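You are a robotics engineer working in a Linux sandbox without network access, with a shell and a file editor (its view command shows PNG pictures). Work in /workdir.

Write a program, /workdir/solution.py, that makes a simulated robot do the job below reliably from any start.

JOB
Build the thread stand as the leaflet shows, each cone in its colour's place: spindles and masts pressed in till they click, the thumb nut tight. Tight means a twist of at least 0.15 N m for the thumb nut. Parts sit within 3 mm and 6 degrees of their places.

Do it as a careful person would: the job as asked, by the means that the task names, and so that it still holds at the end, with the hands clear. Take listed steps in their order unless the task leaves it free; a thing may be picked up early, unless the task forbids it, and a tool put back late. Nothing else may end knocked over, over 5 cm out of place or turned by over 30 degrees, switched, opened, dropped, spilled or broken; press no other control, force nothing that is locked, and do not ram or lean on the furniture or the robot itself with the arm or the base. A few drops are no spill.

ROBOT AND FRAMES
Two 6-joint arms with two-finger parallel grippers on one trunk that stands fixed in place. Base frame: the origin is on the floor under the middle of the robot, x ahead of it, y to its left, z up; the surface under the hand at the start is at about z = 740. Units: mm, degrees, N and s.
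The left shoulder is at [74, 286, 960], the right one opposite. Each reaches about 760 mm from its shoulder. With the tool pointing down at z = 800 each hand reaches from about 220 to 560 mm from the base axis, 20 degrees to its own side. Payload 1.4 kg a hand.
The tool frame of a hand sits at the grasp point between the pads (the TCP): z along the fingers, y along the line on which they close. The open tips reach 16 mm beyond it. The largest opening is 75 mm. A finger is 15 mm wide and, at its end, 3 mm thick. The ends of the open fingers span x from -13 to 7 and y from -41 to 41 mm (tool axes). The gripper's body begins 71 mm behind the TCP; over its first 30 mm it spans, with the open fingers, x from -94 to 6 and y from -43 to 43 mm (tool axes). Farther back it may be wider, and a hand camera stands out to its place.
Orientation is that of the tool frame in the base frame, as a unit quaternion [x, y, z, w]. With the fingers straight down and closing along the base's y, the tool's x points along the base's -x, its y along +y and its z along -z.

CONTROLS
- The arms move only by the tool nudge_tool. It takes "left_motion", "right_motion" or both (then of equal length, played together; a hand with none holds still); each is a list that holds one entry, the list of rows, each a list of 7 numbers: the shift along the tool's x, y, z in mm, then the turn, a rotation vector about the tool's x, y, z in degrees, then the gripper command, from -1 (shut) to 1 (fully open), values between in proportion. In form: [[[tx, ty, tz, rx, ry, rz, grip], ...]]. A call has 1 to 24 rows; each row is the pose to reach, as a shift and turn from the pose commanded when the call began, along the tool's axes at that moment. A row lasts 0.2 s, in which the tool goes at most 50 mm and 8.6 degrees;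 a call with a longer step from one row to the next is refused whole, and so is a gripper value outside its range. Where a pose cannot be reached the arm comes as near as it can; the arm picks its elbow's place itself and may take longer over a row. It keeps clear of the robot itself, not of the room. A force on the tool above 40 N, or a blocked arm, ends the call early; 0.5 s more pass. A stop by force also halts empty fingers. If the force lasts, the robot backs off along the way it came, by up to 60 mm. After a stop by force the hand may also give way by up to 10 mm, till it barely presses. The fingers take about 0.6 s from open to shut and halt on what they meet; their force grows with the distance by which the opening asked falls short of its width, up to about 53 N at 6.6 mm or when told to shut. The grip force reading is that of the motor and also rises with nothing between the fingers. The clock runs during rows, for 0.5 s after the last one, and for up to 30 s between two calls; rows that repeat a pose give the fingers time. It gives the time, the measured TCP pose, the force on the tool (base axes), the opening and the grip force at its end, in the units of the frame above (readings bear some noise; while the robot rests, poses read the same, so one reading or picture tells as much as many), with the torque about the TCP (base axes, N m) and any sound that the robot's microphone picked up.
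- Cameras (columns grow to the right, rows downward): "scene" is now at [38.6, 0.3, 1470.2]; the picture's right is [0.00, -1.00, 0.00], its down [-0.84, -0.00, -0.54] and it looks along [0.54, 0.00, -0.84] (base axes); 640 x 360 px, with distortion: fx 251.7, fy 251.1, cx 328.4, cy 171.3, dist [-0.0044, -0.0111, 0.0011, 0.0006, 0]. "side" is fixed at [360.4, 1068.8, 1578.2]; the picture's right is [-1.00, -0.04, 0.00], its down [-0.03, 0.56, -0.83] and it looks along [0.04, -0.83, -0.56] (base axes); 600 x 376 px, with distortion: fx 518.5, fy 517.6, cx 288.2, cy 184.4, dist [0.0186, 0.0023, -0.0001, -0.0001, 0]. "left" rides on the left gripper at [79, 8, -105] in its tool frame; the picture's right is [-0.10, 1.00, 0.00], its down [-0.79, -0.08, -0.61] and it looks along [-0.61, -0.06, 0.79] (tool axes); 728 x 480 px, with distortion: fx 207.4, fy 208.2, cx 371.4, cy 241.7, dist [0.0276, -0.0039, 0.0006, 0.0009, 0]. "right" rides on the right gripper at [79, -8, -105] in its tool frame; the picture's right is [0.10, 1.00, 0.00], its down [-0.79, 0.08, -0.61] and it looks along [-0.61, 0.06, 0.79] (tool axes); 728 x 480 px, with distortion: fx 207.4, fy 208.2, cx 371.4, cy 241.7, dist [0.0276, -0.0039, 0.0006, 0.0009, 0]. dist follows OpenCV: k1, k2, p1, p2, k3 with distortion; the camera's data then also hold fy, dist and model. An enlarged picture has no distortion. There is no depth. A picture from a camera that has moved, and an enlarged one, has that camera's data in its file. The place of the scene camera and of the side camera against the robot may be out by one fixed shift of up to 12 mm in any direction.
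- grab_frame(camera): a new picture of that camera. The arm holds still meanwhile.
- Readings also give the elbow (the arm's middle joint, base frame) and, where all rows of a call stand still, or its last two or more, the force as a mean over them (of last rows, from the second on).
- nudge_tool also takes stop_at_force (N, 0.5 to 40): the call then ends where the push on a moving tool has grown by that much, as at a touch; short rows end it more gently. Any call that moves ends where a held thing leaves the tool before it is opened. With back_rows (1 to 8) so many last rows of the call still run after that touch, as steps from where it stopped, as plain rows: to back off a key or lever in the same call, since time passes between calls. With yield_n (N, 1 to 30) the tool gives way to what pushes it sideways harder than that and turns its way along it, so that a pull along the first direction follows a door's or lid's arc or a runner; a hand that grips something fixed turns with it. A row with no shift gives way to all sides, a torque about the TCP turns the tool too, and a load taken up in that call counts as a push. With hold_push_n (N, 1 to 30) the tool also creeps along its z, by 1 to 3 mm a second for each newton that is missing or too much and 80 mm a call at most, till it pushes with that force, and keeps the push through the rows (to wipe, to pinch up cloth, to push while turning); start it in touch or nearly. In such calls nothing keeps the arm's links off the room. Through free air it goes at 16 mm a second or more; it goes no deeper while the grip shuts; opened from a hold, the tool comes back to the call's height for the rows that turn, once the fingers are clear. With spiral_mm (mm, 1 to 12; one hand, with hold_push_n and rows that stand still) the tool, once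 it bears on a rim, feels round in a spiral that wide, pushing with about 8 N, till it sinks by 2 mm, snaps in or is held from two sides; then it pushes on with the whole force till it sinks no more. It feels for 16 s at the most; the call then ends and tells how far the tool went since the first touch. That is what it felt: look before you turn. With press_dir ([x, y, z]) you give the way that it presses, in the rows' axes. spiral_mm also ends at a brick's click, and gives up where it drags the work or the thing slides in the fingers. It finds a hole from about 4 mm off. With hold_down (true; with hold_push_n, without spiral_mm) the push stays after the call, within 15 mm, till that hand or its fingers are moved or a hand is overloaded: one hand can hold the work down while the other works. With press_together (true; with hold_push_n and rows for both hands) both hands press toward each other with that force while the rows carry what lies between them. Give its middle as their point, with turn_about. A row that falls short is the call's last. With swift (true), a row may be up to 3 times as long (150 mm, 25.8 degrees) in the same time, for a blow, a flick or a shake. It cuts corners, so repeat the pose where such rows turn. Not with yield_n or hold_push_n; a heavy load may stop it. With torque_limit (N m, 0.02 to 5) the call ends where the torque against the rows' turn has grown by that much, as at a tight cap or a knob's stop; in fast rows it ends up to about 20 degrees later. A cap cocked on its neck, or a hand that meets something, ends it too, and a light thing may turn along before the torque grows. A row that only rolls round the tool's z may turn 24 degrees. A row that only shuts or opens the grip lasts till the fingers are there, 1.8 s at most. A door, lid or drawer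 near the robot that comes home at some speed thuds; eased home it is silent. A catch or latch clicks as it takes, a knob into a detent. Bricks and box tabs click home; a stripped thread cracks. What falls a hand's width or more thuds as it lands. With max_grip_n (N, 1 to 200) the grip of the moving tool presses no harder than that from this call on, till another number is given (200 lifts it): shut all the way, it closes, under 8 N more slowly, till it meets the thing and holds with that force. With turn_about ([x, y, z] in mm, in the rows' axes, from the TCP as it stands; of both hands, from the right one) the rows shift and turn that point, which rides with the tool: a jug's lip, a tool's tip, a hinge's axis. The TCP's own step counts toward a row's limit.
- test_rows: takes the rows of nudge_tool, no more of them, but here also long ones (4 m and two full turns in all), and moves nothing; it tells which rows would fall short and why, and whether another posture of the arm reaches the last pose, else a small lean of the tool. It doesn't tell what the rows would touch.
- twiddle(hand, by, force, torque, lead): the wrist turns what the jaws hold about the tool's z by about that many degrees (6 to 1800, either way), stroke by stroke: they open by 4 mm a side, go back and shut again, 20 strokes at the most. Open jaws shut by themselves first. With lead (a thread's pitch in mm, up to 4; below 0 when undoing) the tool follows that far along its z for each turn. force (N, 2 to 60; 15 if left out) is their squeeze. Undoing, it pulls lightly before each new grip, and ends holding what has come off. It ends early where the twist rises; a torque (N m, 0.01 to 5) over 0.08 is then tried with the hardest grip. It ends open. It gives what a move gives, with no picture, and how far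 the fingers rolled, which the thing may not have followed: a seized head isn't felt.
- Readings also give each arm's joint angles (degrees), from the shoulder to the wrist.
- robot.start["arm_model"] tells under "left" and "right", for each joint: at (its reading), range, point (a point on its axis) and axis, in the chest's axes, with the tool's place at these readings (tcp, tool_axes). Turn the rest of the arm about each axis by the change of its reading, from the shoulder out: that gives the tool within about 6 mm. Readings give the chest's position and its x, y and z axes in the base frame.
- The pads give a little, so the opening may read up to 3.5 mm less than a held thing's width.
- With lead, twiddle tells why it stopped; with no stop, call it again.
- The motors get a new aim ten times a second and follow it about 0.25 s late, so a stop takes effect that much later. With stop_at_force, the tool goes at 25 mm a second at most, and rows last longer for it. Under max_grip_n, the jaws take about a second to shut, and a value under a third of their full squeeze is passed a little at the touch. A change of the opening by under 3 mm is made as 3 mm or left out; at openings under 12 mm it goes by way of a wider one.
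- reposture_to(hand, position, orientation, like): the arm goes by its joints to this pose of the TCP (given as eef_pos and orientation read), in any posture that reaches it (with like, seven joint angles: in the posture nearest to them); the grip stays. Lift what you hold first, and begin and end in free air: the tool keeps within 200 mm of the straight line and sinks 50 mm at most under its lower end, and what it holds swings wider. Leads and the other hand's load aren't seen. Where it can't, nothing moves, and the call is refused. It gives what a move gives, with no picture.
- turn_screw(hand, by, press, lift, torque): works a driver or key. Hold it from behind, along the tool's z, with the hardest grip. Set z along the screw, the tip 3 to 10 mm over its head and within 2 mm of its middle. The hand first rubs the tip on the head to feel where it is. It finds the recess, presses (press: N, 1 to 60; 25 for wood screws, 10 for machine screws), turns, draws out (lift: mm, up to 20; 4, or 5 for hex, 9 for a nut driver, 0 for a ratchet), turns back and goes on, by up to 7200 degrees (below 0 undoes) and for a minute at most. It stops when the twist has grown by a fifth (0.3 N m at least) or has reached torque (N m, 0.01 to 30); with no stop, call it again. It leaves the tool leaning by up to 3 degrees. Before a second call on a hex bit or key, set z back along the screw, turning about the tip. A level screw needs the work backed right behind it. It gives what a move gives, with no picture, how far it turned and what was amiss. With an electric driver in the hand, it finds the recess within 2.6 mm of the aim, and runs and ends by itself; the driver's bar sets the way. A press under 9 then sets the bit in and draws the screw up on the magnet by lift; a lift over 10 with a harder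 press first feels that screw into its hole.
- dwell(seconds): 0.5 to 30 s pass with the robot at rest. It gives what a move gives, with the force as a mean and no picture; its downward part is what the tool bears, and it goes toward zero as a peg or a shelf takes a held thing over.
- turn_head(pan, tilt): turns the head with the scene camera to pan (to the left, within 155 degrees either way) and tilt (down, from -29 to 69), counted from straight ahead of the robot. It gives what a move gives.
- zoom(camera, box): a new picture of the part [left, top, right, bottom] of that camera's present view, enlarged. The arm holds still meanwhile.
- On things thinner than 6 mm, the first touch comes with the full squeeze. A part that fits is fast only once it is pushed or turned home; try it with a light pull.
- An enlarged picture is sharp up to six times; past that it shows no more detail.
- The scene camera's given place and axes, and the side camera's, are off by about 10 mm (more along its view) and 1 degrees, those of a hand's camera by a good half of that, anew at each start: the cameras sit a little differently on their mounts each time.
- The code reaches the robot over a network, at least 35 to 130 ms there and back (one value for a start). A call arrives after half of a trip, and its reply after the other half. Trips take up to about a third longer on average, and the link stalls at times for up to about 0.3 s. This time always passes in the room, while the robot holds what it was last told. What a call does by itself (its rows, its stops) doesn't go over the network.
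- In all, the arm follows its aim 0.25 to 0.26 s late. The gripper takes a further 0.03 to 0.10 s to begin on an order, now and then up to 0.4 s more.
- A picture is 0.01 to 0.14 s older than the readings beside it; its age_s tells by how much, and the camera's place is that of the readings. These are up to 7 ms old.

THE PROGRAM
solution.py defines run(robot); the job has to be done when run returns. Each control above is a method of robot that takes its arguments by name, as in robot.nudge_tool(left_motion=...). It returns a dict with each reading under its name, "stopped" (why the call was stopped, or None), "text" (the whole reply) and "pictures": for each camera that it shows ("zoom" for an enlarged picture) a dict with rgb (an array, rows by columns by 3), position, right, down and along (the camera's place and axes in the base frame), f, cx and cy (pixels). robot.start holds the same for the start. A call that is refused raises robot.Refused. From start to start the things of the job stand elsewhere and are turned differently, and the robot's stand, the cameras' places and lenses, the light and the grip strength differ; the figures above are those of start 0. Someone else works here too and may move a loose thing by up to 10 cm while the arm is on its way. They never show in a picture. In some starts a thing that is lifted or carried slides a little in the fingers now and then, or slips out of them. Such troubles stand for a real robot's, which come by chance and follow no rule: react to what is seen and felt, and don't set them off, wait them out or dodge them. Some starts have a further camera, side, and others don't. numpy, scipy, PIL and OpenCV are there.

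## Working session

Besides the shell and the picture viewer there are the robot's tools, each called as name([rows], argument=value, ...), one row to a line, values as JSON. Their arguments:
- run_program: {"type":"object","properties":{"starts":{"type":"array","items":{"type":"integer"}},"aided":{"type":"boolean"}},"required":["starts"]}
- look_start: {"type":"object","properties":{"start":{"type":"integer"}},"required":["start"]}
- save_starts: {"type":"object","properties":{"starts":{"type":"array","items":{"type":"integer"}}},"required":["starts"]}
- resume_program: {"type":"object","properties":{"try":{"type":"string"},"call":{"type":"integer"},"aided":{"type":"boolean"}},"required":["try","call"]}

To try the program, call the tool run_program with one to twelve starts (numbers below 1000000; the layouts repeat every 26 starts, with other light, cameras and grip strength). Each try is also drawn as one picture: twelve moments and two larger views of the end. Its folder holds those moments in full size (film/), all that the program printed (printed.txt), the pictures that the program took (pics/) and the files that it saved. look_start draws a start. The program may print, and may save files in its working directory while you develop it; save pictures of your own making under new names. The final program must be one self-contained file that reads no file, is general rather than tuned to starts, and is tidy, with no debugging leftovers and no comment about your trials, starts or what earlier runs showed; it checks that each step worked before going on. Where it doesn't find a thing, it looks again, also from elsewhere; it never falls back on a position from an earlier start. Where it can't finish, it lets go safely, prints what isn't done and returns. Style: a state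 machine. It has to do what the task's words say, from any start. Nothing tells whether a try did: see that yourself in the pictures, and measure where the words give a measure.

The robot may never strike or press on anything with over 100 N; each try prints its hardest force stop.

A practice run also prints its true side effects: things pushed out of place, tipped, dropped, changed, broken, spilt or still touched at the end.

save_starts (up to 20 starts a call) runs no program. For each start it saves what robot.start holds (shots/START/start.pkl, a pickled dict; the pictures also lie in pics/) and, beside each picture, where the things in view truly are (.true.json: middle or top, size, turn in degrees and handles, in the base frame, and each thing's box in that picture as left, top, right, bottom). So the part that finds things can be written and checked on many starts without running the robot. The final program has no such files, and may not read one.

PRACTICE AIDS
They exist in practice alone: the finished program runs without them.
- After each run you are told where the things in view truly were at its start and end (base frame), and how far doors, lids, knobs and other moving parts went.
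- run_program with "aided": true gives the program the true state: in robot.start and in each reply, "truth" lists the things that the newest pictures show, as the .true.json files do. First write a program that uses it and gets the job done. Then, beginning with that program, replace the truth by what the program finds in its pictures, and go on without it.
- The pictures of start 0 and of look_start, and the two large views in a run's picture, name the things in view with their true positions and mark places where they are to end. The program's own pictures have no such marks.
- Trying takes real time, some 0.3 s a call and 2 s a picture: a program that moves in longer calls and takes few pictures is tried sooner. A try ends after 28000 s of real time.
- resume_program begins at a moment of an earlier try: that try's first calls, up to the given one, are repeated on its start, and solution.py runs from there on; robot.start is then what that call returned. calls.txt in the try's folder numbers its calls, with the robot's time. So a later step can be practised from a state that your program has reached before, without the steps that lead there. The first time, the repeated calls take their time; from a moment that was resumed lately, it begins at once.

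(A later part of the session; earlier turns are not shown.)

View /workdir/tmp/m.png

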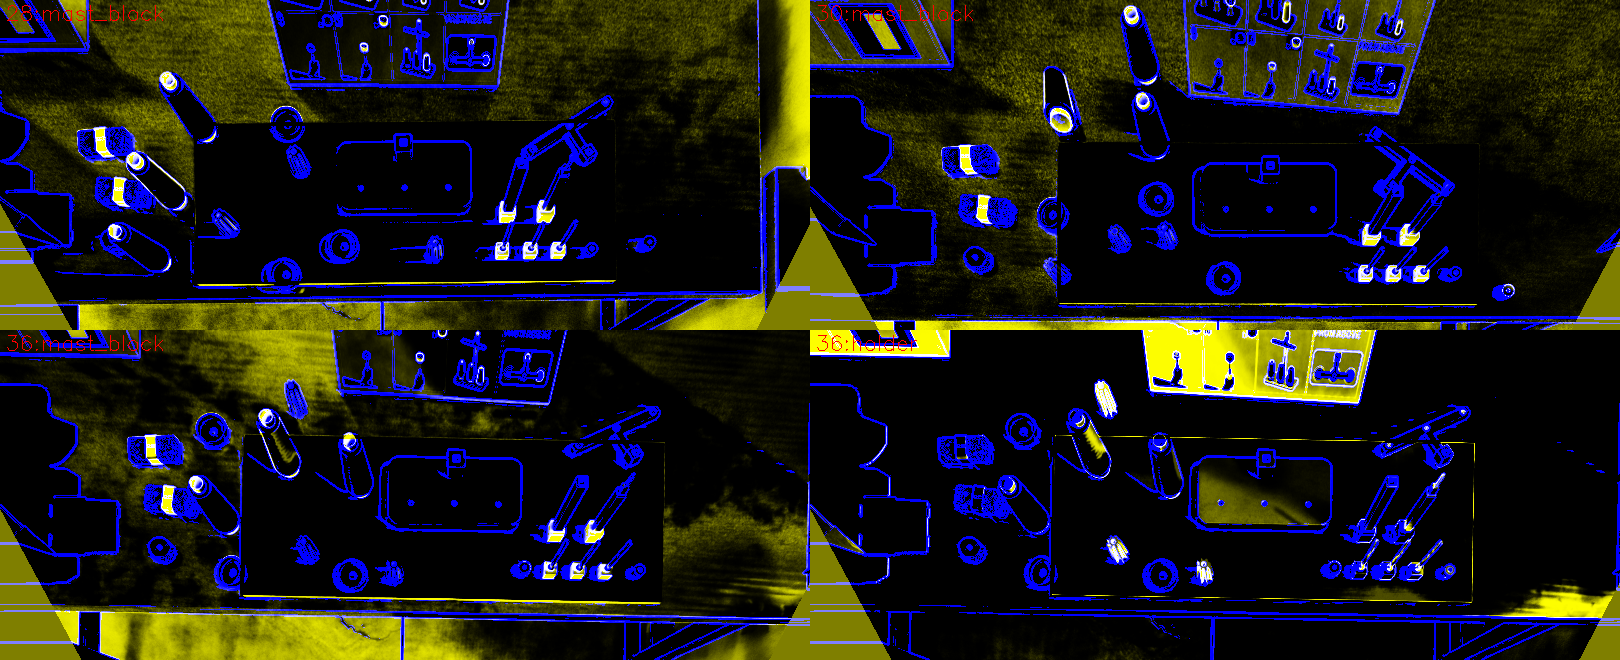

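```bash
cd /workdir && ls && wc -l src/*.py && cat build.py && cat src/00_head.py src/10_math.py src/20_shape.py src/25_parts.py
```

```text
__pycache__
build.py
bundle.py
data.py
dims.py
exp.py
geo.py
kin0.py
lib.py
mont.py
off.py
ov.py
pics
plot.py
runs
say.txt
shots
solution.py
src
start0
t1.py
t10.py
t11.py
t12.py
t13.py
t14.py
t15.py
t2.py
t3.py
t4.py
t5.py
t6.py
t7.py
t8.py
t9.py
tmp
tplan.py
truth.py
tsurvey.py
   16 src/00_head.py
  114 src/10_math.py
  191 src/20_shape.py
  127 src/25_parts.py
  215 src/30_vision.py
  132 src/40_kinematics.py
  278 src/45_robot.py
  208 src/50_world.py
  207 src/55_plan.py
  217 src/57_survey.py
  179 src/60_steps.py
   94 src/95_dev.py
 1978 total
import glob,sys,re
def build(dev):
    out=[]
    for f in sorted(glob.glob('/workdir/src/*.py')):
        if f.endswith('_dev.py') and not dev: continue
        L=open(f).read().rstrip('\n').split('\n')
        if not dev: L=[l for l in L if not l.rstrip().endswith('#DEV')]
        out.append('\n'.join(L))
    return '\n\n\n'.join(out)+'\n'
open('/workdir/lib.py','w').write(build(True))
if len(sys.argv)>1: open('/workdir/solution.py','w').write(build(sys.argv[1]=='dev'))
"""Builds the thread stand as its leaflet shows."""

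import copy
import functools
import itertools

import cv2
import numpy as np
from scipy.linalg import block_diag
from scipy.sparse.csgraph import dijkstra
from scipy.spatial import ConvexHull
from scipy.spatial.transform import Rotation


class Setback(Exception):
    """A step did not work out; the state machine decides what to try next."""
# ---------------------------------------------------------------- geometry

EX, EY, EZ = np.eye(3)
inv = np.linalg.inv
norm = np.linalg.norm


def unit(v):
    v = np.asarray(v, float)
    return v / np.maximum(norm(v, axis=-1, keepdims=True), 1e-9)


def rotation(vector):
    """Rotation matrix of a rotation vector in degrees."""
    return cv2.Rodrigues(np.radians(np.asarray(vector, float)))[0]


def rotvec(R):
    return Rotation.from_matrix(R).as_rotvec(degrees=True)


def about(k, degrees):
    """Rotation matrices about the k-th axis."""
    a = np.radians(degrees)
    i, j = (k + 1) % 3, (k + 2) % 3
    R = np.zeros(np.shape(a) + (3, 3))
    R[..., k, k] = 1
    R[..., i, i] = R[..., j, j] = np.cos(a)
    R[..., j, i] = np.sin(a)
    R[..., i, j] = -np.sin(a)
    return R


def frame(R=np.eye(3), p=(0, 0, 0)):
    M = np.zeros(np.broadcast_shapes(np.shape(R)[:-2], np.shape(p)[:-1]) + (4, 4))
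    M[..., :3, :3], M[..., :3, 3], M[..., 3, 3] = R, p, 1
    return M


def shift(x=0.0, y=0.0, z=0.0):
    return frame(p=(x, y, z))


def spin(degrees):
    return frame(about(2, degrees))


def apply(M, points):
    """Points carried by a pose, or by each of several poses."""
    points = np.asarray(points, float)
    if points.ndim == 1:
        return M[..., :3, :3] @ points + M[..., :3, 3]
    return points @ np.swapaxes(M[..., :3, :3], -1, -2) + M[..., None, :3, 3]


def change(A, B):
    """Shift (mm) and turn (degrees), in world axes, that take pose A to pose B."""
    turn = rotvec(B[..., :3, :3] @ np.swapaxes(A[..., :3, :3], -1, -2))
    return np.concatenate([B[..., :3, 3] - A[..., :3, 3], turn], -1)


def moved(A, d):
    d = np.asarray(d, float)
    R = rotation(d[3:]) @ A[:3, :3] if len(d) > 3 else A[..., :3, :3]
    return frame(R, A[..., :3, 3] + d[:3])


def turned(A, vector, pivot):
    """Pose A after a turn about a point."""
    R = rotation(vector)
    return frame(R, pivot - R @ pivot) @ A


def between(A, B, count):
    """Evenly spaced poses after A, ending with B."""
    d = change(A, B)
    return np.array([moved(A, d * (k + 1) / count) for k in range(count)])


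def angle(a, b):
    return np.degrees(np.arccos(np.clip((unit(a) * unit(b)).sum(-1), -1, 1)))


def bearing(v):
    return np.degrees(np.arctan2(v[..., 1], v[..., 0]))


def heading(degrees):
    return about(2, degrees)[..., 0]


def wrap(degrees, period=360.0):
    return (degrees + period / 2) % period - period / 2


def swing(a, b):
    """The rotation vector of the smallest turn from direction a to direction b."""
    axis = np.cross(a, b)
    return unit(axis if norm(axis) > 1e-6 else np.cross(a, (0.3, 0.9, 0.1))) * angle(a, b)


def aimed(azimuth, pitch, roll=0.0):
    """Tool orientation: fingers towards the azimuth, so far under the horizontal."""
    return about(2, azimuth) @ about(1, np.add(pitch, 90)) @ about(2, roll)


def grid(*axes):
    """Every combination of the given values, one flat array for each."""
    return [a.ravel() for a in np.meshgrid(*[np.atleast_1d(a).astype(float) for a in axes], indexing='ij')]


def spread(mm, degrees):
    """Covariance of a pose; each figure is one number or one per world axis."""
    return np.diag(np.r_[np.broadcast_to(mm, 3), np.broadcast_to(degrees, 3)].astype(float) ** 2 + 1e-8)
# ---------------------------------------------------------------- shapes

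def circle(radius, centre=(0, 0), count=32):
    a = np.arange(count) * 2 * np.pi / count
    return np.c_[np.cos(a), np.sin(a)] * radius + centre


def rectangle(x0, x1, y0, y1, radius=0.0):
    corners = np.array([[x1, y1], [x0, y1], [x0, y0], [x1, y0]], float)
    if not radius:
        return corners
    inner = corners - radius * np.array([[1, 1], [-1, 1], [-1, -1], [1, -1]])
    return np.array([c + radius * heading(90 * k + a)[:2] for k, c in enumerate(inner) for a in range(0, 91, 15)])


def square(side, x=0.0):
    return rectangle(x - side / 2, x + side / 2, -side / 2, side / 2)


def level(outline, z):
    return np.c_[outline, np.full(len(outline), float(z))]


class Shape:
    """What a thing looks like (edges and round flanks) and the room it takes (convex solids)."""

    def __init__(self, step=1.0):
        self.step = step
        self.edges = np.zeros((0, 12))
        self.flanks = []
        self.solids = []
        self.corners = []

    def edge(self, a, b, normal, other=None):
        a, b = np.asarray(a, float), np.asarray(b, float)
        count = max(1, int(round(norm(b - a) / self.step + 0.01)))
        points = a + np.outer((np.arange(count) + 0.5) / count, b - a)
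        rest = np.r_[(b - a) / count, normal, normal if other is None else other]
        self.edges = np.vstack([self.edges, np.c_[points, np.tile(rest, (count, 1))]])
        return self

    def rim(self, outline, z, up=1, hole=False):
        ring = level(outline, z)
        for a, b in zip(ring, np.roll(ring, -1, 0)):
            self.edge(a, b, EZ * up, None if hole else unit(np.cross(b - a, EZ)))
        return self

    def bore(self, radius, z0, z1):
        return self.rim(circle(radius, count=20), z0, -1, True).rim(circle(radius, count=20), z1, 1, True)

    def solid(self, points):
        planes = ConvexHull(points).equations
        self.solids.append(planes[np.unique(planes.round(3), axis=0, return_index=True)[1]])
        self.corners.append(np.asarray(points, float))
        return self

    def prism(self, outline, z0, z1, foot=True, top=True):
        if foot:
            self.rim(outline, z0, -1)
        if top:
            self.rim(outline, z1)
        if len(outline) == 4:
            ring = level(outline, z0)
            for before, a, after in zip(np.roll(ring, 1, 0), ring, np.roll(ring, -1, 0)):
                self.edge(a, a + EZ * (z1 - z0), unit(np.cross(a - before, EZ)), unit(np.cross(after - a, EZ)))
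        return self.solid(np.vstack([level(outline, z0), level(outline, z1)]))

    def drum(self, z0, r0, z1, r1, foot=True, top=True, full=True):
        if foot:
            self.rim(circle(r0), z0, -1)
        if top:
            self.rim(circle(r1), z1)
        self.flanks.append((z0, r0, z1, r1, max(2, int(round((z1 - z0) / self.step + 0.01)))))
        if full:
            self.solid(np.vstack([level(circle(r0, count=16), z0), level(circle(r1, count=16), z1)]))
        return self

    def wall(self, z0, z1, inner, outer):
        """A ring whose inside is free."""
        for k in range(12):
            corners = np.vstack([circle(r, count=12)[[k - 1, k]] for r in (inner / 0.966, outer)])
            self.solid(np.vstack([level(corners, z0), level(corners, z1)]))
        return self

    def box(self, x0, x1, y0, y1, z0, z1):
        return self.solid(np.array(list(itertools.product((x0, x1), (y0, y1), (z0, z1)))))

    def outline(self, eye):
        """Edge points, their steps along the edge, and which of them face an eye at this place."""
        e = self.edges
        sight = unit(eye - e[:, :3])
        facing = [np.maximum((sight * e[:, 6:9]).sum(1), (sight * e[:, 9:]).sum(1)) > 0.08]
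        points, steps = [e[:, :3]], [e[:, 3:6]]
        for z0, r0, z1, r1, count in self.flanks:
            cosine = (r0 + (r1 - r0) * (eye[2] - z0) / (z1 - z0)) / max(norm(eye[:2]), 1e-6)
            for side in (-1, 1):
                out = heading(bearing(eye) + side * np.degrees(np.arccos(np.clip(cosine, -1, 1))))
                a, b = out * r0 + EZ * z0, out * r1 + EZ * z1
                points.append(a + np.outer((np.arange(count) + 0.5) / count, b - a))
                steps.append(np.tile((b - a) / count, (count, 1)))
                facing.append(np.full(count, abs(cosine) < 0.95))
        return np.vstack(points), np.vstack(steps), np.concatenate(facing)

    def hides(self, eye, points, margin):
        """Which points are behind this shape, grown by the margin."""
        hidden = np.zeros(len(points), bool)
        rays = points - eye
        for planes in self.solids:
            room = margin - planes[:, :3] @ eye - planes[:, 3]
            rate = rays @ planes[:, :3].T
            t = room / np.where(np.abs(rate) < 1e-9, 1e-9, rate)
            enter = np.where(rate < 0, t, 0).max(1)
            leave = np.where(rate >= 0, t, 1).min(1)
            hidden |= np.maximum(enter, 0) < np.minimum(leave, 1)
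        return hidden

    def distance(self, points):
        """A lower bound of each point's distance; below zero inside."""
        return np.min([(points @ s[:, :3].T + s[:, 3]).max(1) for s in self.solids], axis=0)

    def tips(self):
        return np.vstack(self.corners)

    def ball(self):
        middle = (self.tips.min(0) + self.tips.max(0)) / 2
        return middle, float(norm(self.tips - middle, axis=1).max())

    def beads(self):
        """Points that fill the shape."""
        points = [c[:, None] + (c - c[:, None]) * t for c in self.corners for t in np.linspace(0, 0.5, 9)]
        points = np.vstack([p.reshape(-1, 3) for p in points])
        points = points[np.argsort(-norm(points - self.ball[0], axis=1), kind='stable')]
        return points[np.unique(np.floor(points / 14), axis=0, return_index=True)[1]]


class Body:
    """Anything with a pose: a part, a fixture or a camera. It may ride on a parent."""

    def __init__(self, kind, pose, parent=None, shape=None):
        self.kind = kind
        self.parent = parent
        self.local = pose
        self.shape = shape or SHAPES.get(kind)

    @property
    def pose(self):
        return self.parent.pose @ self.local if self.parent else self.local

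    @pose.setter
    def pose(self, pose):
        self.local = inv(self.parent.pose) @ pose if self.parent else pose

    @property
    def at(self):
        return self.pose[:3, 3]

    @property
    def axis(self):
        return self.pose[:3, 2]

    @property
    def middle(self):
        return apply(self.pose, self.shape.ball[0])

    def attach(self, parent):
        pose = self.pose
        self.parent = parent
        self.pose = pose

    def rides(self, other):
        return self is other or (self.parent is not None and self.parent.rides(other))


def clearance(points, radii, bodies, enough=30.0):
    """For each set of balls (sets by balls by 3), the gap to the nearest of the bodies."""
    flat = points.reshape(-1, 3)
    radii = np.broadcast_to(radii, points.shape[:2]).ravel()
    low, high = flat.min(0), flat.max(0)
    gaps = np.full(len(flat), enough)
    for body in bodies:
        middle, reach = body.middle, body.shape.ball[1] + enough
        if norm(middle - np.clip(middle, low, high)) > reach + radii.max():
            continue
        near = np.flatnonzero(((flat - middle) ** 2).sum(1) < (reach + radii) ** 2)
        if len(near):
            found = body.shape.distance(apply(inv(body.pose), flat[near])) - radii[near]
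            gaps[near] = np.minimum(gaps[near], found)
    return gaps.reshape(points.shape[:2]).min(1)
# ---------------------------------------------------------------- the things of the job

TABLE_TOP, MAT_TOP = 740.0, 749.0
MAT_HALF = np.array([159.8, 420.0])
PLATE_TOP, SOCKET_X, SOCKET_TOP, PITCH_Y = 19.2, 67.0, 44.5, 85.0
LEAFLET_FACE = frame(about(1, -60), (0, 0, 3))


def mat_shape():
    x, y = MAT_HALF
    return Shape(2.5).rim(rectangle(-x, x, -y, y), 0, hole=True).box(-x, x, -y, y, -9, 0)


def base_shape():
    shape = Shape().prism(rectangle(-39.1, 89.8, -130, 130, 20), 0, PLATE_TOP, foot=False)
    shape.prism(square(31.0, SOCKET_X), PLATE_TOP, SOCKET_TOP, foot=False)
    for y in (-PITCH_Y, 0, PITCH_Y):
        shape.rim(circle(4.2, (0, y), 20), PLATE_TOP, hole=True)
    return shape.rim(square(12.55, SOCKET_X), SOCKET_TOP, hole=True)


def spindle_shape():
    shape = Shape().drum(0, 1.9, 3, 3.9, top=False).drum(3, 3.9, 14, 3.9, False, False).drum(14, 6.8, 17, 6.8)
    return shape.drum(17, 3.9, 95, 3.9, False, False).drum(95, 3.9, 99, 1.7, False)


def dish_shape():
    shape = Shape().drum(0, 29, 11, 29, full=False).wall(3, 11, 26.5, 29)
    shape.rim(circle(26.5), 11, hole=True).bore(7.5, 0, 3)
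    return shape.solid(np.vstack([level(circle(29, count=16), z) for z in (0, 3)]))


def holder_shape():
    shape = Shape().drum(0, 7.5, 45, 7.5, False, False).bore(4.45, 0, 45)
    profile = np.array([[17.2, 0], [13.6, 40], [9.5, 45]])
    for k in range(8):
        out, side = heading(45 * k), heading(45 * k + 90)
        ridge = np.outer(profile[:, 0], out) + np.outer(profile[:, 1], EZ)
        for way in (-side, side):
            shape.edge(out * 8 + way * 1.2, ridge[0] + way * 1.2, way)
            shape.edge(ridge[0] + way * 1.2, ridge[1] + way * 1.2, way, out)
            shape.edge(ridge[1] + way * 1.2, ridge[2] + way * 1.2, way, unit(out + EZ))
        if k < 4:
            shape.solid(np.vstack([r + way * 1.2 for r in (ridge, ridge * (-1, -1, 1)) for way in (-side, side)]))
    return shape


def cone_shape():
    shape = Shape().drum(0, 20.3, 8, 19.7, top=False).drum(10, 27, 96, 19.6).rim(circle(18.6), 0, -1, True)
    return shape.drum(98, 12.2, 105, 11.7, False).rim(circle(10.3), 105, hole=True)


def black_shape():
    shape = Shape().prism(square(12), 0, 22.5, top=False).prism(square(18), 22.5, 132)
    return shape.rim(square(12.6), 132, hole=True)


def silver_shape():
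    shape = Shape().prism(square(12), 0, 22.5, top=False).prism(square(16), 22.5, 111.7)
    shape.prism(square(10), 111.7, 123, False, False).box(-4, 4, -4, 4, 123, 128)
    return shape.drum(128, 2.9, 147, 2.9, False, False).drum(147, 2.9, 148, 2, False)


def guide_shape():
    shape = Shape().prism(square(23.5), 0, 15.8).rim(square(10.8), 15.8, hole=True)
    shape.prism(rectangle(-76, -58, -97.8, 97.8), 0, 9.8).prism(rectangle(-60, -10, -7.6, 7.6), 0, 9.8)
    for y in (-PITCH_Y, 0, PITCH_Y):
        shape.rim(circle(5.8, (-SOCKET_X, y), 20), 11, hole=True)
    return shape


def leaflet_shape():
    face = apply(LEAFLET_FACE, level(rectangle(0, 300, -211, 211), 0))
    shape = Shape(4.0).solid(np.vstack([face, face * (1, 1, 0)]))
    for a, b in zip(face, np.roll(face, -1, 0)):
        shape.edge(a, b, LEAFLET_FACE[:3, 2])
    return shape


def finger_shape(side):
    """A finger, with its inner face on y = 0."""
    tip = [(x, t, 15.6) for x in (-5, 6.3) for t in (0, 2.2)]
    waist = [(x, t, -13) for x in (-30, 6.5) for t in (0, 7)]
    root = [(x, t, z) for x, z in ((-65, -50), (6, -50), (-80, -70), (6, -70)) for t in (0, 24)]
    shape = Shape().solid(np.array(tip + waist) * (1, side, 1)).solid(np.array(waist + root) * (1, side, 1))
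    for a, b in (((-4.33, -0.43, 15), (-40.5, 1.38, -25)), ((6.3, 2.09, 14.5), (6.54, 6.82, -12.8)),
                 ((6.54, 6.82, -12.8), (6.04, 23.1, -50)), ((5.3, 0.3, 15.6), (5.3, 2.5, 15.6))):
        shape.edge(np.multiply(a, (1, side, 1)), np.multiply(b, (1, side, 1)), EX)
    return shape


SHAPES = {
    'table': Shape().box(-100, 1200, -1200, 1200, -100, 0),
    'trunk': Shape().box(-200, 170, -420, 420, 600, 915).box(-100, 70, -70, 70, 900, 1600),
    'mat': mat_shape(),
    'leaflet': leaflet_shape(),
    'spindle block': Shape().prism(square(24.7), 0, 17.8),
    'mast block': Shape().prism(square(28.4), 0, 24.5),
    'peg': Shape().drum(0, 7, 8, 7, top=False),
    'base': base_shape(),
    'spindle': spindle_shape(),
    'dish': dish_shape(),
    'holder': holder_shape(),
    'cone': cone_shape(),
    'black mast': black_shape(),
    'silver mast': silver_shape(),
    'guide': guide_shape(),
    'collar': Shape().drum(0.3, 11, 7.7, 11).bore(3.7, 0, 8),
    'nut': Shape().drum(0, 7.5, 3.7, 7.5, top=False).drum(3.7, 12.3, 14, 12.3).bore(3.2, 0, 14.2),
    'finger': finger_shape(1),
    'thumb': finger_shape(-1),
    'palm': Shape().box(-94, 6, -43, 43, -101, -66).box(-76, -12, -32, 32, -205, -101),
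    'lens': Shape().box(-14, 14, -14, 14, -25, 2),
}


class Part(Body):
    """A part to be fitted; `sunk` is how deep it stands in a block or in its place."""

    def __init__(self, name, pose, sunk=0.0):
        super().__init__('cone' if name.endswith('cone') else name, pose)
        self.name = name
        self.sunk = sunk

    @property
    def corners(self):
        return apply(self.pose, self.shape.beads)
```

```bash
cd /workdir && cat src/30_vision.py src/40_kinematics.py
```

```text
# ---------------------------------------------------------------- seeing

PIXEL_ORIGIN = -0.5
EDGE_CONTRAST = 0.03
EDGE_NOISE = 2.0


def camera_pose(picture):
    u, _, vt = np.linalg.svd(np.array([picture['right'], picture['down'], picture['along']], float).T)
    return frame(u @ vt, picture['position'])


class View:
    """A picture, and the camera (a Body) that took it."""

    def __init__(self, picture, eye):
        self.eye = eye
        self.rgb = np.asarray(picture['rgb'])
        self.size = np.array(self.rgb.shape[1::-1])
        self.f = np.array([picture['f'], picture.get('fy', picture['f'])], float)
        self.c = np.array([picture['cx'], picture['cy']], float) + PIXEL_ORIGIN
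        self.dist = np.array(picture.get('dist', np.zeros(5)), float)

    def tone(self):
        return cv2.GaussianBlur(np.log(self.rgb.astype(np.float32) + 25), (0, 0), 0.8)

    def project(self, points):
        """Pixels and depths of world points."""
        c = (np.asarray(points, float) - self.eye.at) @ self.eye.pose[:3, :3]
        xy = np.clip(c[..., :2] / np.maximum(c[..., 2:], 1.0), -2.6, 2.6)
        if self.dist.any():
            k1, k2, p1, p2, k3 = self.dist
            x, y = xy[..., 0], xy[..., 1]
            r = np.minimum(x * x + y * y, 5.0)
            s = 1 + r * (k1 + r * (k2 + r * k3))
            xy = np.stack([x * s + 2 * p1 * x * y + p2 * (r + 2 * x * x),
                           y * s + 2 * p2 * x * y + p1 * (r + 2 * y * y)], -1)
        return xy * self.f + self.c, c[..., 2]

    def covers(self, points, border=3):
        uv, depth = self.project(points)
        return (depth > 15) & (uv > border).all(-1) & (uv < self.size - 1 - border).all(-1)

    def faces(self, body):
        """Whether some of the body may be in the picture."""
        uv, depth = self.project(body.middle)
        reach = body.shape.ball[1]
        outside = norm(uv - np.clip(uv, 0, self.size))
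        return depth > -reach and (depth < 2 * reach or outside < 2 * reach * self.f[0] / depth)

    def on_level(self, uv, z):
        """Where the rays of these pixels meet the height z."""
        K = np.array([[self.f[0], 0, self.c[0]], [0, self.f[1], self.c[1]], [0, 0, 1]])
        xy = cv2.undistortPoints(np.asarray(uv, float).reshape(-1, 1, 2), K, self.dist)[:, 0]
        rays = np.c_[xy, np.ones(len(xy))] @ self.eye.pose[:3, :3].T
        points = self.eye.at + rays * ((z - self.eye.at[2]) / np.minimum(rays[:, 2:], -1e-3))
        return points.reshape(np.shape(uv)[:-1] + (3,))

    def sample(self, image, uv):
        uv = np.asarray(uv, np.float32)
        return cv2.remap(image, uv[..., 0], uv[..., 1], cv2.INTER_LINEAR, borderMode=cv2.BORDER_REPLICATE)


def hidden(eye, points, bodies, margin):
    """Which points one of the bodies hides from an eye at this place."""
    covered = np.zeros(len(points), bool)
    rays = unit(points - eye)
    for body in bodies:
        way = body.middle - eye
        along = rays @ way
        near = (way @ way - np.maximum(along, 0) ** 2 < (body.shape.ball[1] + abs(margin)) ** 2) & ~covered
        if near.any():
            back = inv(body.pose)
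            covered[near] = body.shape.hides(apply(back, eye), apply(back, points[near]), margin)
    return covered


class Trace:
    """The visible edge points of one body in one view, and the picture's contrast across them."""

    def __init__(self, view, body, others, spacing=5.0):
        self.view, self.body = view, body
        eye = apply(inv(body.pose), view.eye.at)
        local, steps, facing = body.shape.outline(eye)
        points = apply(body.pose, local)
        index = np.flatnonzero(facing & view.covers(points))
        uv = view.project(points[index])[0]
        along = view.project(apply(body.pose, local[index] + steps[index]))[0] - uv
        run = np.floor(np.cumsum(norm(along, axis=1)) / spacing)
        keep = np.flatnonzero(np.diff(run, prepend=-1) > 0)
        keep = keep[~body.shape.hides(eye, local[index[keep]], -0.35)]
        keep = keep[~hidden(view.eye.at, points[index[keep]], [b for b in others if b is not body], -0.35)]
        self.index = index[keep]
        self.points, self.uv, self.along = points[self.index], uv[keep], unit(along[keep])
        self.across = self.along @ np.array([[0.0, 1], [-1, 0]])
        self.rate = np.stack([((view.project(self.points + d * 0.2)[0] - self.uv) * self.across).sum(1) / 0.2
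                              for d in np.eye(3)], 1)

    def jacobian(self, mover):
        """Pixels across the edge for each millimetre and degree that the mover goes."""
        sign = int(self.body.rides(mover)) - int(self.view.eye.rides(mover))
        return sign * np.c_[self.rate, np.cross(self.points - mover.at, self.rate) * np.pi / 180]

    def contrast(self, reach):
        """For each point, the step in tone at each pixel from -reach to reach across the edge."""
        offsets = np.arange(-reach - 1, reach + 2)
        grid = self.uv[:, None] + offsets[None, :, None] * self.across[:, None]
        lanes = [self.view.sample(self.view.tone, grid + k * self.along[:, None]) for k in (-2, 0, 2)]
        mean = sum(lanes) / 3
        across = norm(mean[:, 2:] - mean[:, :-2], axis=2) / 2
        along = norm(lanes[2] - lanes[0], axis=2)[:, 1:-1] / 4
        return np.maximum(across - along, 0)

    def ridges(self, reach):
        """Strength (0 to 1) of the edges found across each point, and their exact offsets."""
        g = self.contrast(reach + 1)
        before, here, after = g[:, :-2], g[:, 1:-1], g[:, 2:]
        peak = (here >= before) & (here > after)
        fine = 0.5 * (after - before) / np.maximum(2 * here - before - after, 1e-6)
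        strength = here ** 2 / (here ** 2 + EDGE_CONTRAST ** 2)
        return np.where(peak, strength, 0), np.arange(-reach, reach + 1) + np.where(peak, fine, 0)

    def support(self, slack=1.5):
        """For each point, how clearly the picture has an edge there."""
        if not len(self.uv):
            return np.zeros(0)
        strength, offsets = self.ridges(int(slack + 1))
        return (strength * (np.abs(offsets) <= slack)).max(1)


class Fit:
    """Moves bodies and cameras, as far as their covariances allow, till edges and pictures agree."""

    def __init__(self, pairs, free, scenery=None):
        self.pairs = pairs
        self.movers = list(free)
        self.offset = np.zeros(6 * len(self.movers))
        self.prior = block_diag(*free.values())
        self.cov = self.prior
        eyes = dict.fromkeys(view.eye for view, _ in pairs)
        self.scenery = {eye: scenery(eye) if scenery else [] for eye in eyes}

    def traces(self, spacing=5.0):
        traces = [Trace(view, body, self.scenery[view.eye], spacing) for view, body in self.pairs if view.faces(body)]
        return [t for t in traces if len(t.uv)]

    def jacobian(self, trace):
        return np.hstack([trace.jacobian(m) for m in self.movers])

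    def move(self, step):
        self.offset = self.offset + step
        for k, mover in enumerate(self.movers):
            mover.pose = moved(mover.pose, step[6 * k:6 * k + 6])

    def search(self, movers=9, draws=1500):
        """Tries many poses of the first movers round the present ones and takes the best."""
        traces = self.traces(9.0)
        if not traces:
            return self
        root = np.linalg.cholesky(self.prior)[:, :6 * movers]
        J = np.vstack([self.jacobian(t) for t in traces]) @ root
        doubt = norm(J, axis=1)
        reach = int(np.clip(3 * np.percentile(doubt, 90), 4, 90))
        ridges = np.vstack([t.ridges(reach)[0] for t in traces]).astype(np.float32)
        keep = np.flatnonzero(doubt < reach / 1.5)
        keep = keep[::len(keep) // 400 + 1]
        J, ridges, doubt = J[keep].astype(np.float32), ridges[keep], np.median(doubt)
        rows = np.arange(len(J)) * ridges.shape[1] + reach
        dice = np.random.default_rng(1)
        elite, width = np.zeros((1, J.shape[1]), np.float32), 1.3
        while True:
            blur = max(1.0, 0.3 * width * doubt)
            near = np.exp(-0.5 * (np.subtract.outer(*[np.arange(2 * reach + 1)] * 2) / blur) ** 2)
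            field = np.minimum(ridges @ near.astype(np.float32), 1).ravel()
            noise = dice.standard_normal((draws, J.shape[1]), np.float32) * width
            tried = np.vstack([elite, elite[dice.integers(len(elite), size=draws)] + noise])
            cells = np.clip(np.rint(tried @ J.T), -reach, reach).astype(np.int32) + rows
            score = field[cells].mean(1) - 0.002 * (tried ** 2).sum(1)
            elite = tried[np.argsort(-score)[:25]]
            width *= 0.55
            if width * doubt < 0.7:
                break
        self.move(root @ elite[0])
        return self

    def refine(self, gates=(4.0, 2.5, 1.5, 1.0)):
        information = inv(self.prior)
        for gate in gates:
            traces = self.traces()
            if not traces:
                break
            J = np.vstack([self.jacobian(t) for t in traces])
            found = [t.ridges(int(2 * gate + 2)) for t in traces]
            strength, offsets = (np.vstack(x) for x in zip(*found))
            rows, away, step = np.arange(len(J)), self.offset, np.zeros(len(self.prior))
            for _ in range(4):
                weight = strength * np.exp(-0.5 * ((offsets - (J @ step)[:, None]) / gate) ** 2)
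                best = weight.argmax(1)
                w = weight[rows, best] / EDGE_NOISE ** 2
                self.cov = inv(information + J.T @ (J * w[:, None]))
                step = self.cov @ (J.T @ (w * offsets[rows, best]) - information @ away)
            self.move(step)
        return self

    def support(self, body=None):
        """The share of a body's visible edges that the pictures confirm, and how many were tested."""
        found = [t.support() for t in self.traces() if body in (None, t.body)]
        found = np.concatenate(found or [np.zeros(0)])
        return (float(found.mean()) if len(found) else 0.0), len(found)

    def outcome(self, mover):
        """How far the mover has gone, and the covariance of its pose now."""
        k = 6 * self.movers.index(mover)
        return self.offset[k:k + 6], self.cov[k:k + 6, k:k + 6]
# ---------------------------------------------------------------- the arm's geometry

ROOT = np.array([60.0, 300.0, 960.0])
SHOULDER, UPPER_ARM, FOREARM, WRIST = 20.0, 264.0, np.array([245.0, 0, 60.0]), 74.0
TOOL = np.array([44.0, 0, 166.3])
STRAIGHT_ELBOW = np.degrees(np.arctan2(FOREARM[2], FOREARM[0]))
LOWEST = np.array([-100.0, -60, STRAIGHT_ELBOW + 8, -86, 8, -116])
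HIGHEST = np.array([100.0, 110, 165, 86, 172, 116])
STIFFNESS = np.array([80.0, 80, 80, 12, 10, 10]) * np.pi / 180
FRICTION_LAG = np.array([0.12, 0.35, 0.15, 0.25, 0.15, 0.15])


def skeleton(side, q):
    """The tool's pose, and a point and the axis of each joint, for joint angles q."""
    q = np.asarray(q, float)
    R1 = about(2, -side * q[..., 0])
    R2 = R1 @ about(1, q[..., 1])
    R3 = R2 @ about(1, q[..., 2] - 90)
    R4 = R3 @ about(1, q[..., 3] - 90)
    R5 = R4 @ about(0, side * (q[..., 4] - 90))
    R6 = R5 @ about(2, side * q[..., 5]) * (-1, 1, -1)
    root = np.broadcast_to(ROOT * (1, side, 1), R1.shape[:-1])
    shoulder = root + R1[..., 0] * SHOULDER
    elbow = shoulder + R2[..., 2] * UPPER_ARM
    knuckle = elbow + R3 @ FOREARM
    wrist = knuckle - R4[..., 2] * WRIST
    points = np.stack([root, shoulder, elbow, knuckle, wrist, wrist], -2)
    axes = np.stack([-side * R1[..., 2], *[R1[..., 1]] * 3, side * R4[..., 0], side * R5[..., 2]], -2)
    return frame(R6, wrist + R6 @ TOOL), points, axes


def forward(side, q):
    return skeleton(side, q)[0]


def inverse(side, pose):
    """Joint angles for tool poses; not a number where a pose is out of reach."""
    R = pose[..., :3, :3]
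    wrist = pose[..., :3, 3] - R @ TOOL - ROOT * (1, side, 1)
    azimuth = bearing(wrist)
    R = about(2, -azimuth) @ R
    q5 = side * np.degrees(np.arcsin(np.clip(R[..., 1, 2], -1, 1)))
    lean = np.arctan2(-R[..., 0, 2], -R[..., 2, 2])
    out = norm(wrist[..., :2], axis=-1) - SHOULDER + WRIST * np.sin(lean)
    up = wrist[..., 2] + WRIST * np.cos(lean)
    fore = norm(FOREARM)
    cosine = (out ** 2 + up ** 2 - UPPER_ARM ** 2 - fore ** 2) / (2 * UPPER_ARM * fore)
    bend = np.arccos(np.where(np.abs(cosine) <= 1, cosine, np.nan))
    q2 = np.degrees(np.arctan2(out, up) - np.arctan2(fore * np.sin(bend), UPPER_ARM + fore * np.cos(bend)))
    q3 = np.degrees(bend) + STRAIGHT_ELBOW
    q4 = np.degrees(lean) + 180 - q2 - q3
    R = about(0, -side * q5) @ about(1, -np.degrees(lean)) @ R
    q6 = side * bearing(-R[..., 0])
    return np.stack([-side * azimuth, q2, q3, q4, q5 + 90, q6], -1)


def slack(q):
    """Degrees left to the nearest joint limit; below zero where q is not feasible."""
    return np.nan_to_num(np.minimum(q - LOWEST, HIGHEST - q).min(-1), nan=-99.0)


def jacobian(side, q, point):
    """Millimetres (of the point) and degrees in world axes for each degree of each joint."""
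    _, points, axes = skeleton(side, q)
    return np.vstack([np.cross(axes, point - points).T * np.pi / 180, axes.T])


class Calibration:
    """Learns from the hand camera's pictures where it truly is for given joint readings."""

    STAND, ZERO, GAIN, SAG, LOCAL, MOUNT = (slice(k, k + 6) for k in range(0, 36, 6))
    PRIOR = np.array([4, 4, 3, 0.4, 0.9, 0.2, 0.6, 1.5, 1.5, 3, 3, 3, 0.15, 0.25, 0.2, 0.2, 0.35, 0.1,
                      0.01, 0.1, 0.1, 0.3, 0.1, 0.05, 0.06, 0.08, 0.08, 0.12, 0.12, 0.12, 4, 4, 4, 0.45, 0.45, 0.45])
    NOISE = spread(0.05, 0.01)
    MEMORY = 60.0

    def __init__(self, side, mount, q):
        self.side = side
        self.nominal = mount
        self.values = np.zeros(len(self.PRIOR))
        self.cov = np.diag(self.PRIOR ** 2)
        self.last = q

    def stand(self, values):
        root = frame(p=ROOT * (1, self.side, 1))
        return moved(root, values[self.STAND]) @ inv(root)

    def mount(self, values=None):
        return moved(self.nominal, (self.values if values is None else values)[self.MOUNT])

    def error(self, q, values):
        """True less read joint angles."""
        tool, points, axes = skeleton(self.side, q)
        lever = apply(tool, (-40, 0, -110))[..., None, :] - points
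        weight = (np.cross(lever, (0, 0, -0.011)) * axes).sum(-1)
        return (values[self.ZERO] + values[self.LOCAL] + values[self.SAG] * weight
                + values[self.GAIN] * np.radians(q - np.array([0, 30, 80, 40, 90, 0])))

    def tool(self, q, values=None):
        values = self.values if values is None else values
        return self.stand(values) @ forward(self.side, q + self.error(q, values))

    def camera(self, q, values=None):
        return self.tool(q, values) @ self.mount(values)

    def solve(self, pose):
        """The joint readings at which the tool truly has this pose."""
        true = inverse(self.side, inv(self.stand(self.values)) @ pose)
        q = true - self.error(true - self.values[self.ZERO], self.values)
        return np.where(slack(true)[..., None] > -2, q, np.nan)

    def slope(self, q):
        nudges = self.values + np.eye(len(self.values)) * 0.05
        return change(self.camera(q), np.array([self.camera(q, v) for v in nudges])).T / 0.05

    def expect(self, q):
        """How the camera's pose depends on the values; what was learnt locally fades with the way gone since."""
        keep = np.ones(len(self.values))
        keep[self.LOCAL] = np.exp(-(norm(q - self.last) + 1) / self.MEMORY)
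        self.values = self.values * keep
        self.cov = self.cov * np.outer(keep, keep) + np.diag(self.PRIOR ** 2 * (1 - keep ** 2))
        self.last = q
        return self.slope(q)

    def doubt(self, H):
        return H @ self.cov @ H.T + self.NOISE

    def learn(self, H, step, posterior):
        prior = self.doubt(H)
        gain = self.cov @ H.T @ inv(prior)
        self.values = self.values + gain @ step
        self.cov = self.cov - gain @ (prior - posterior) @ gain.T
```

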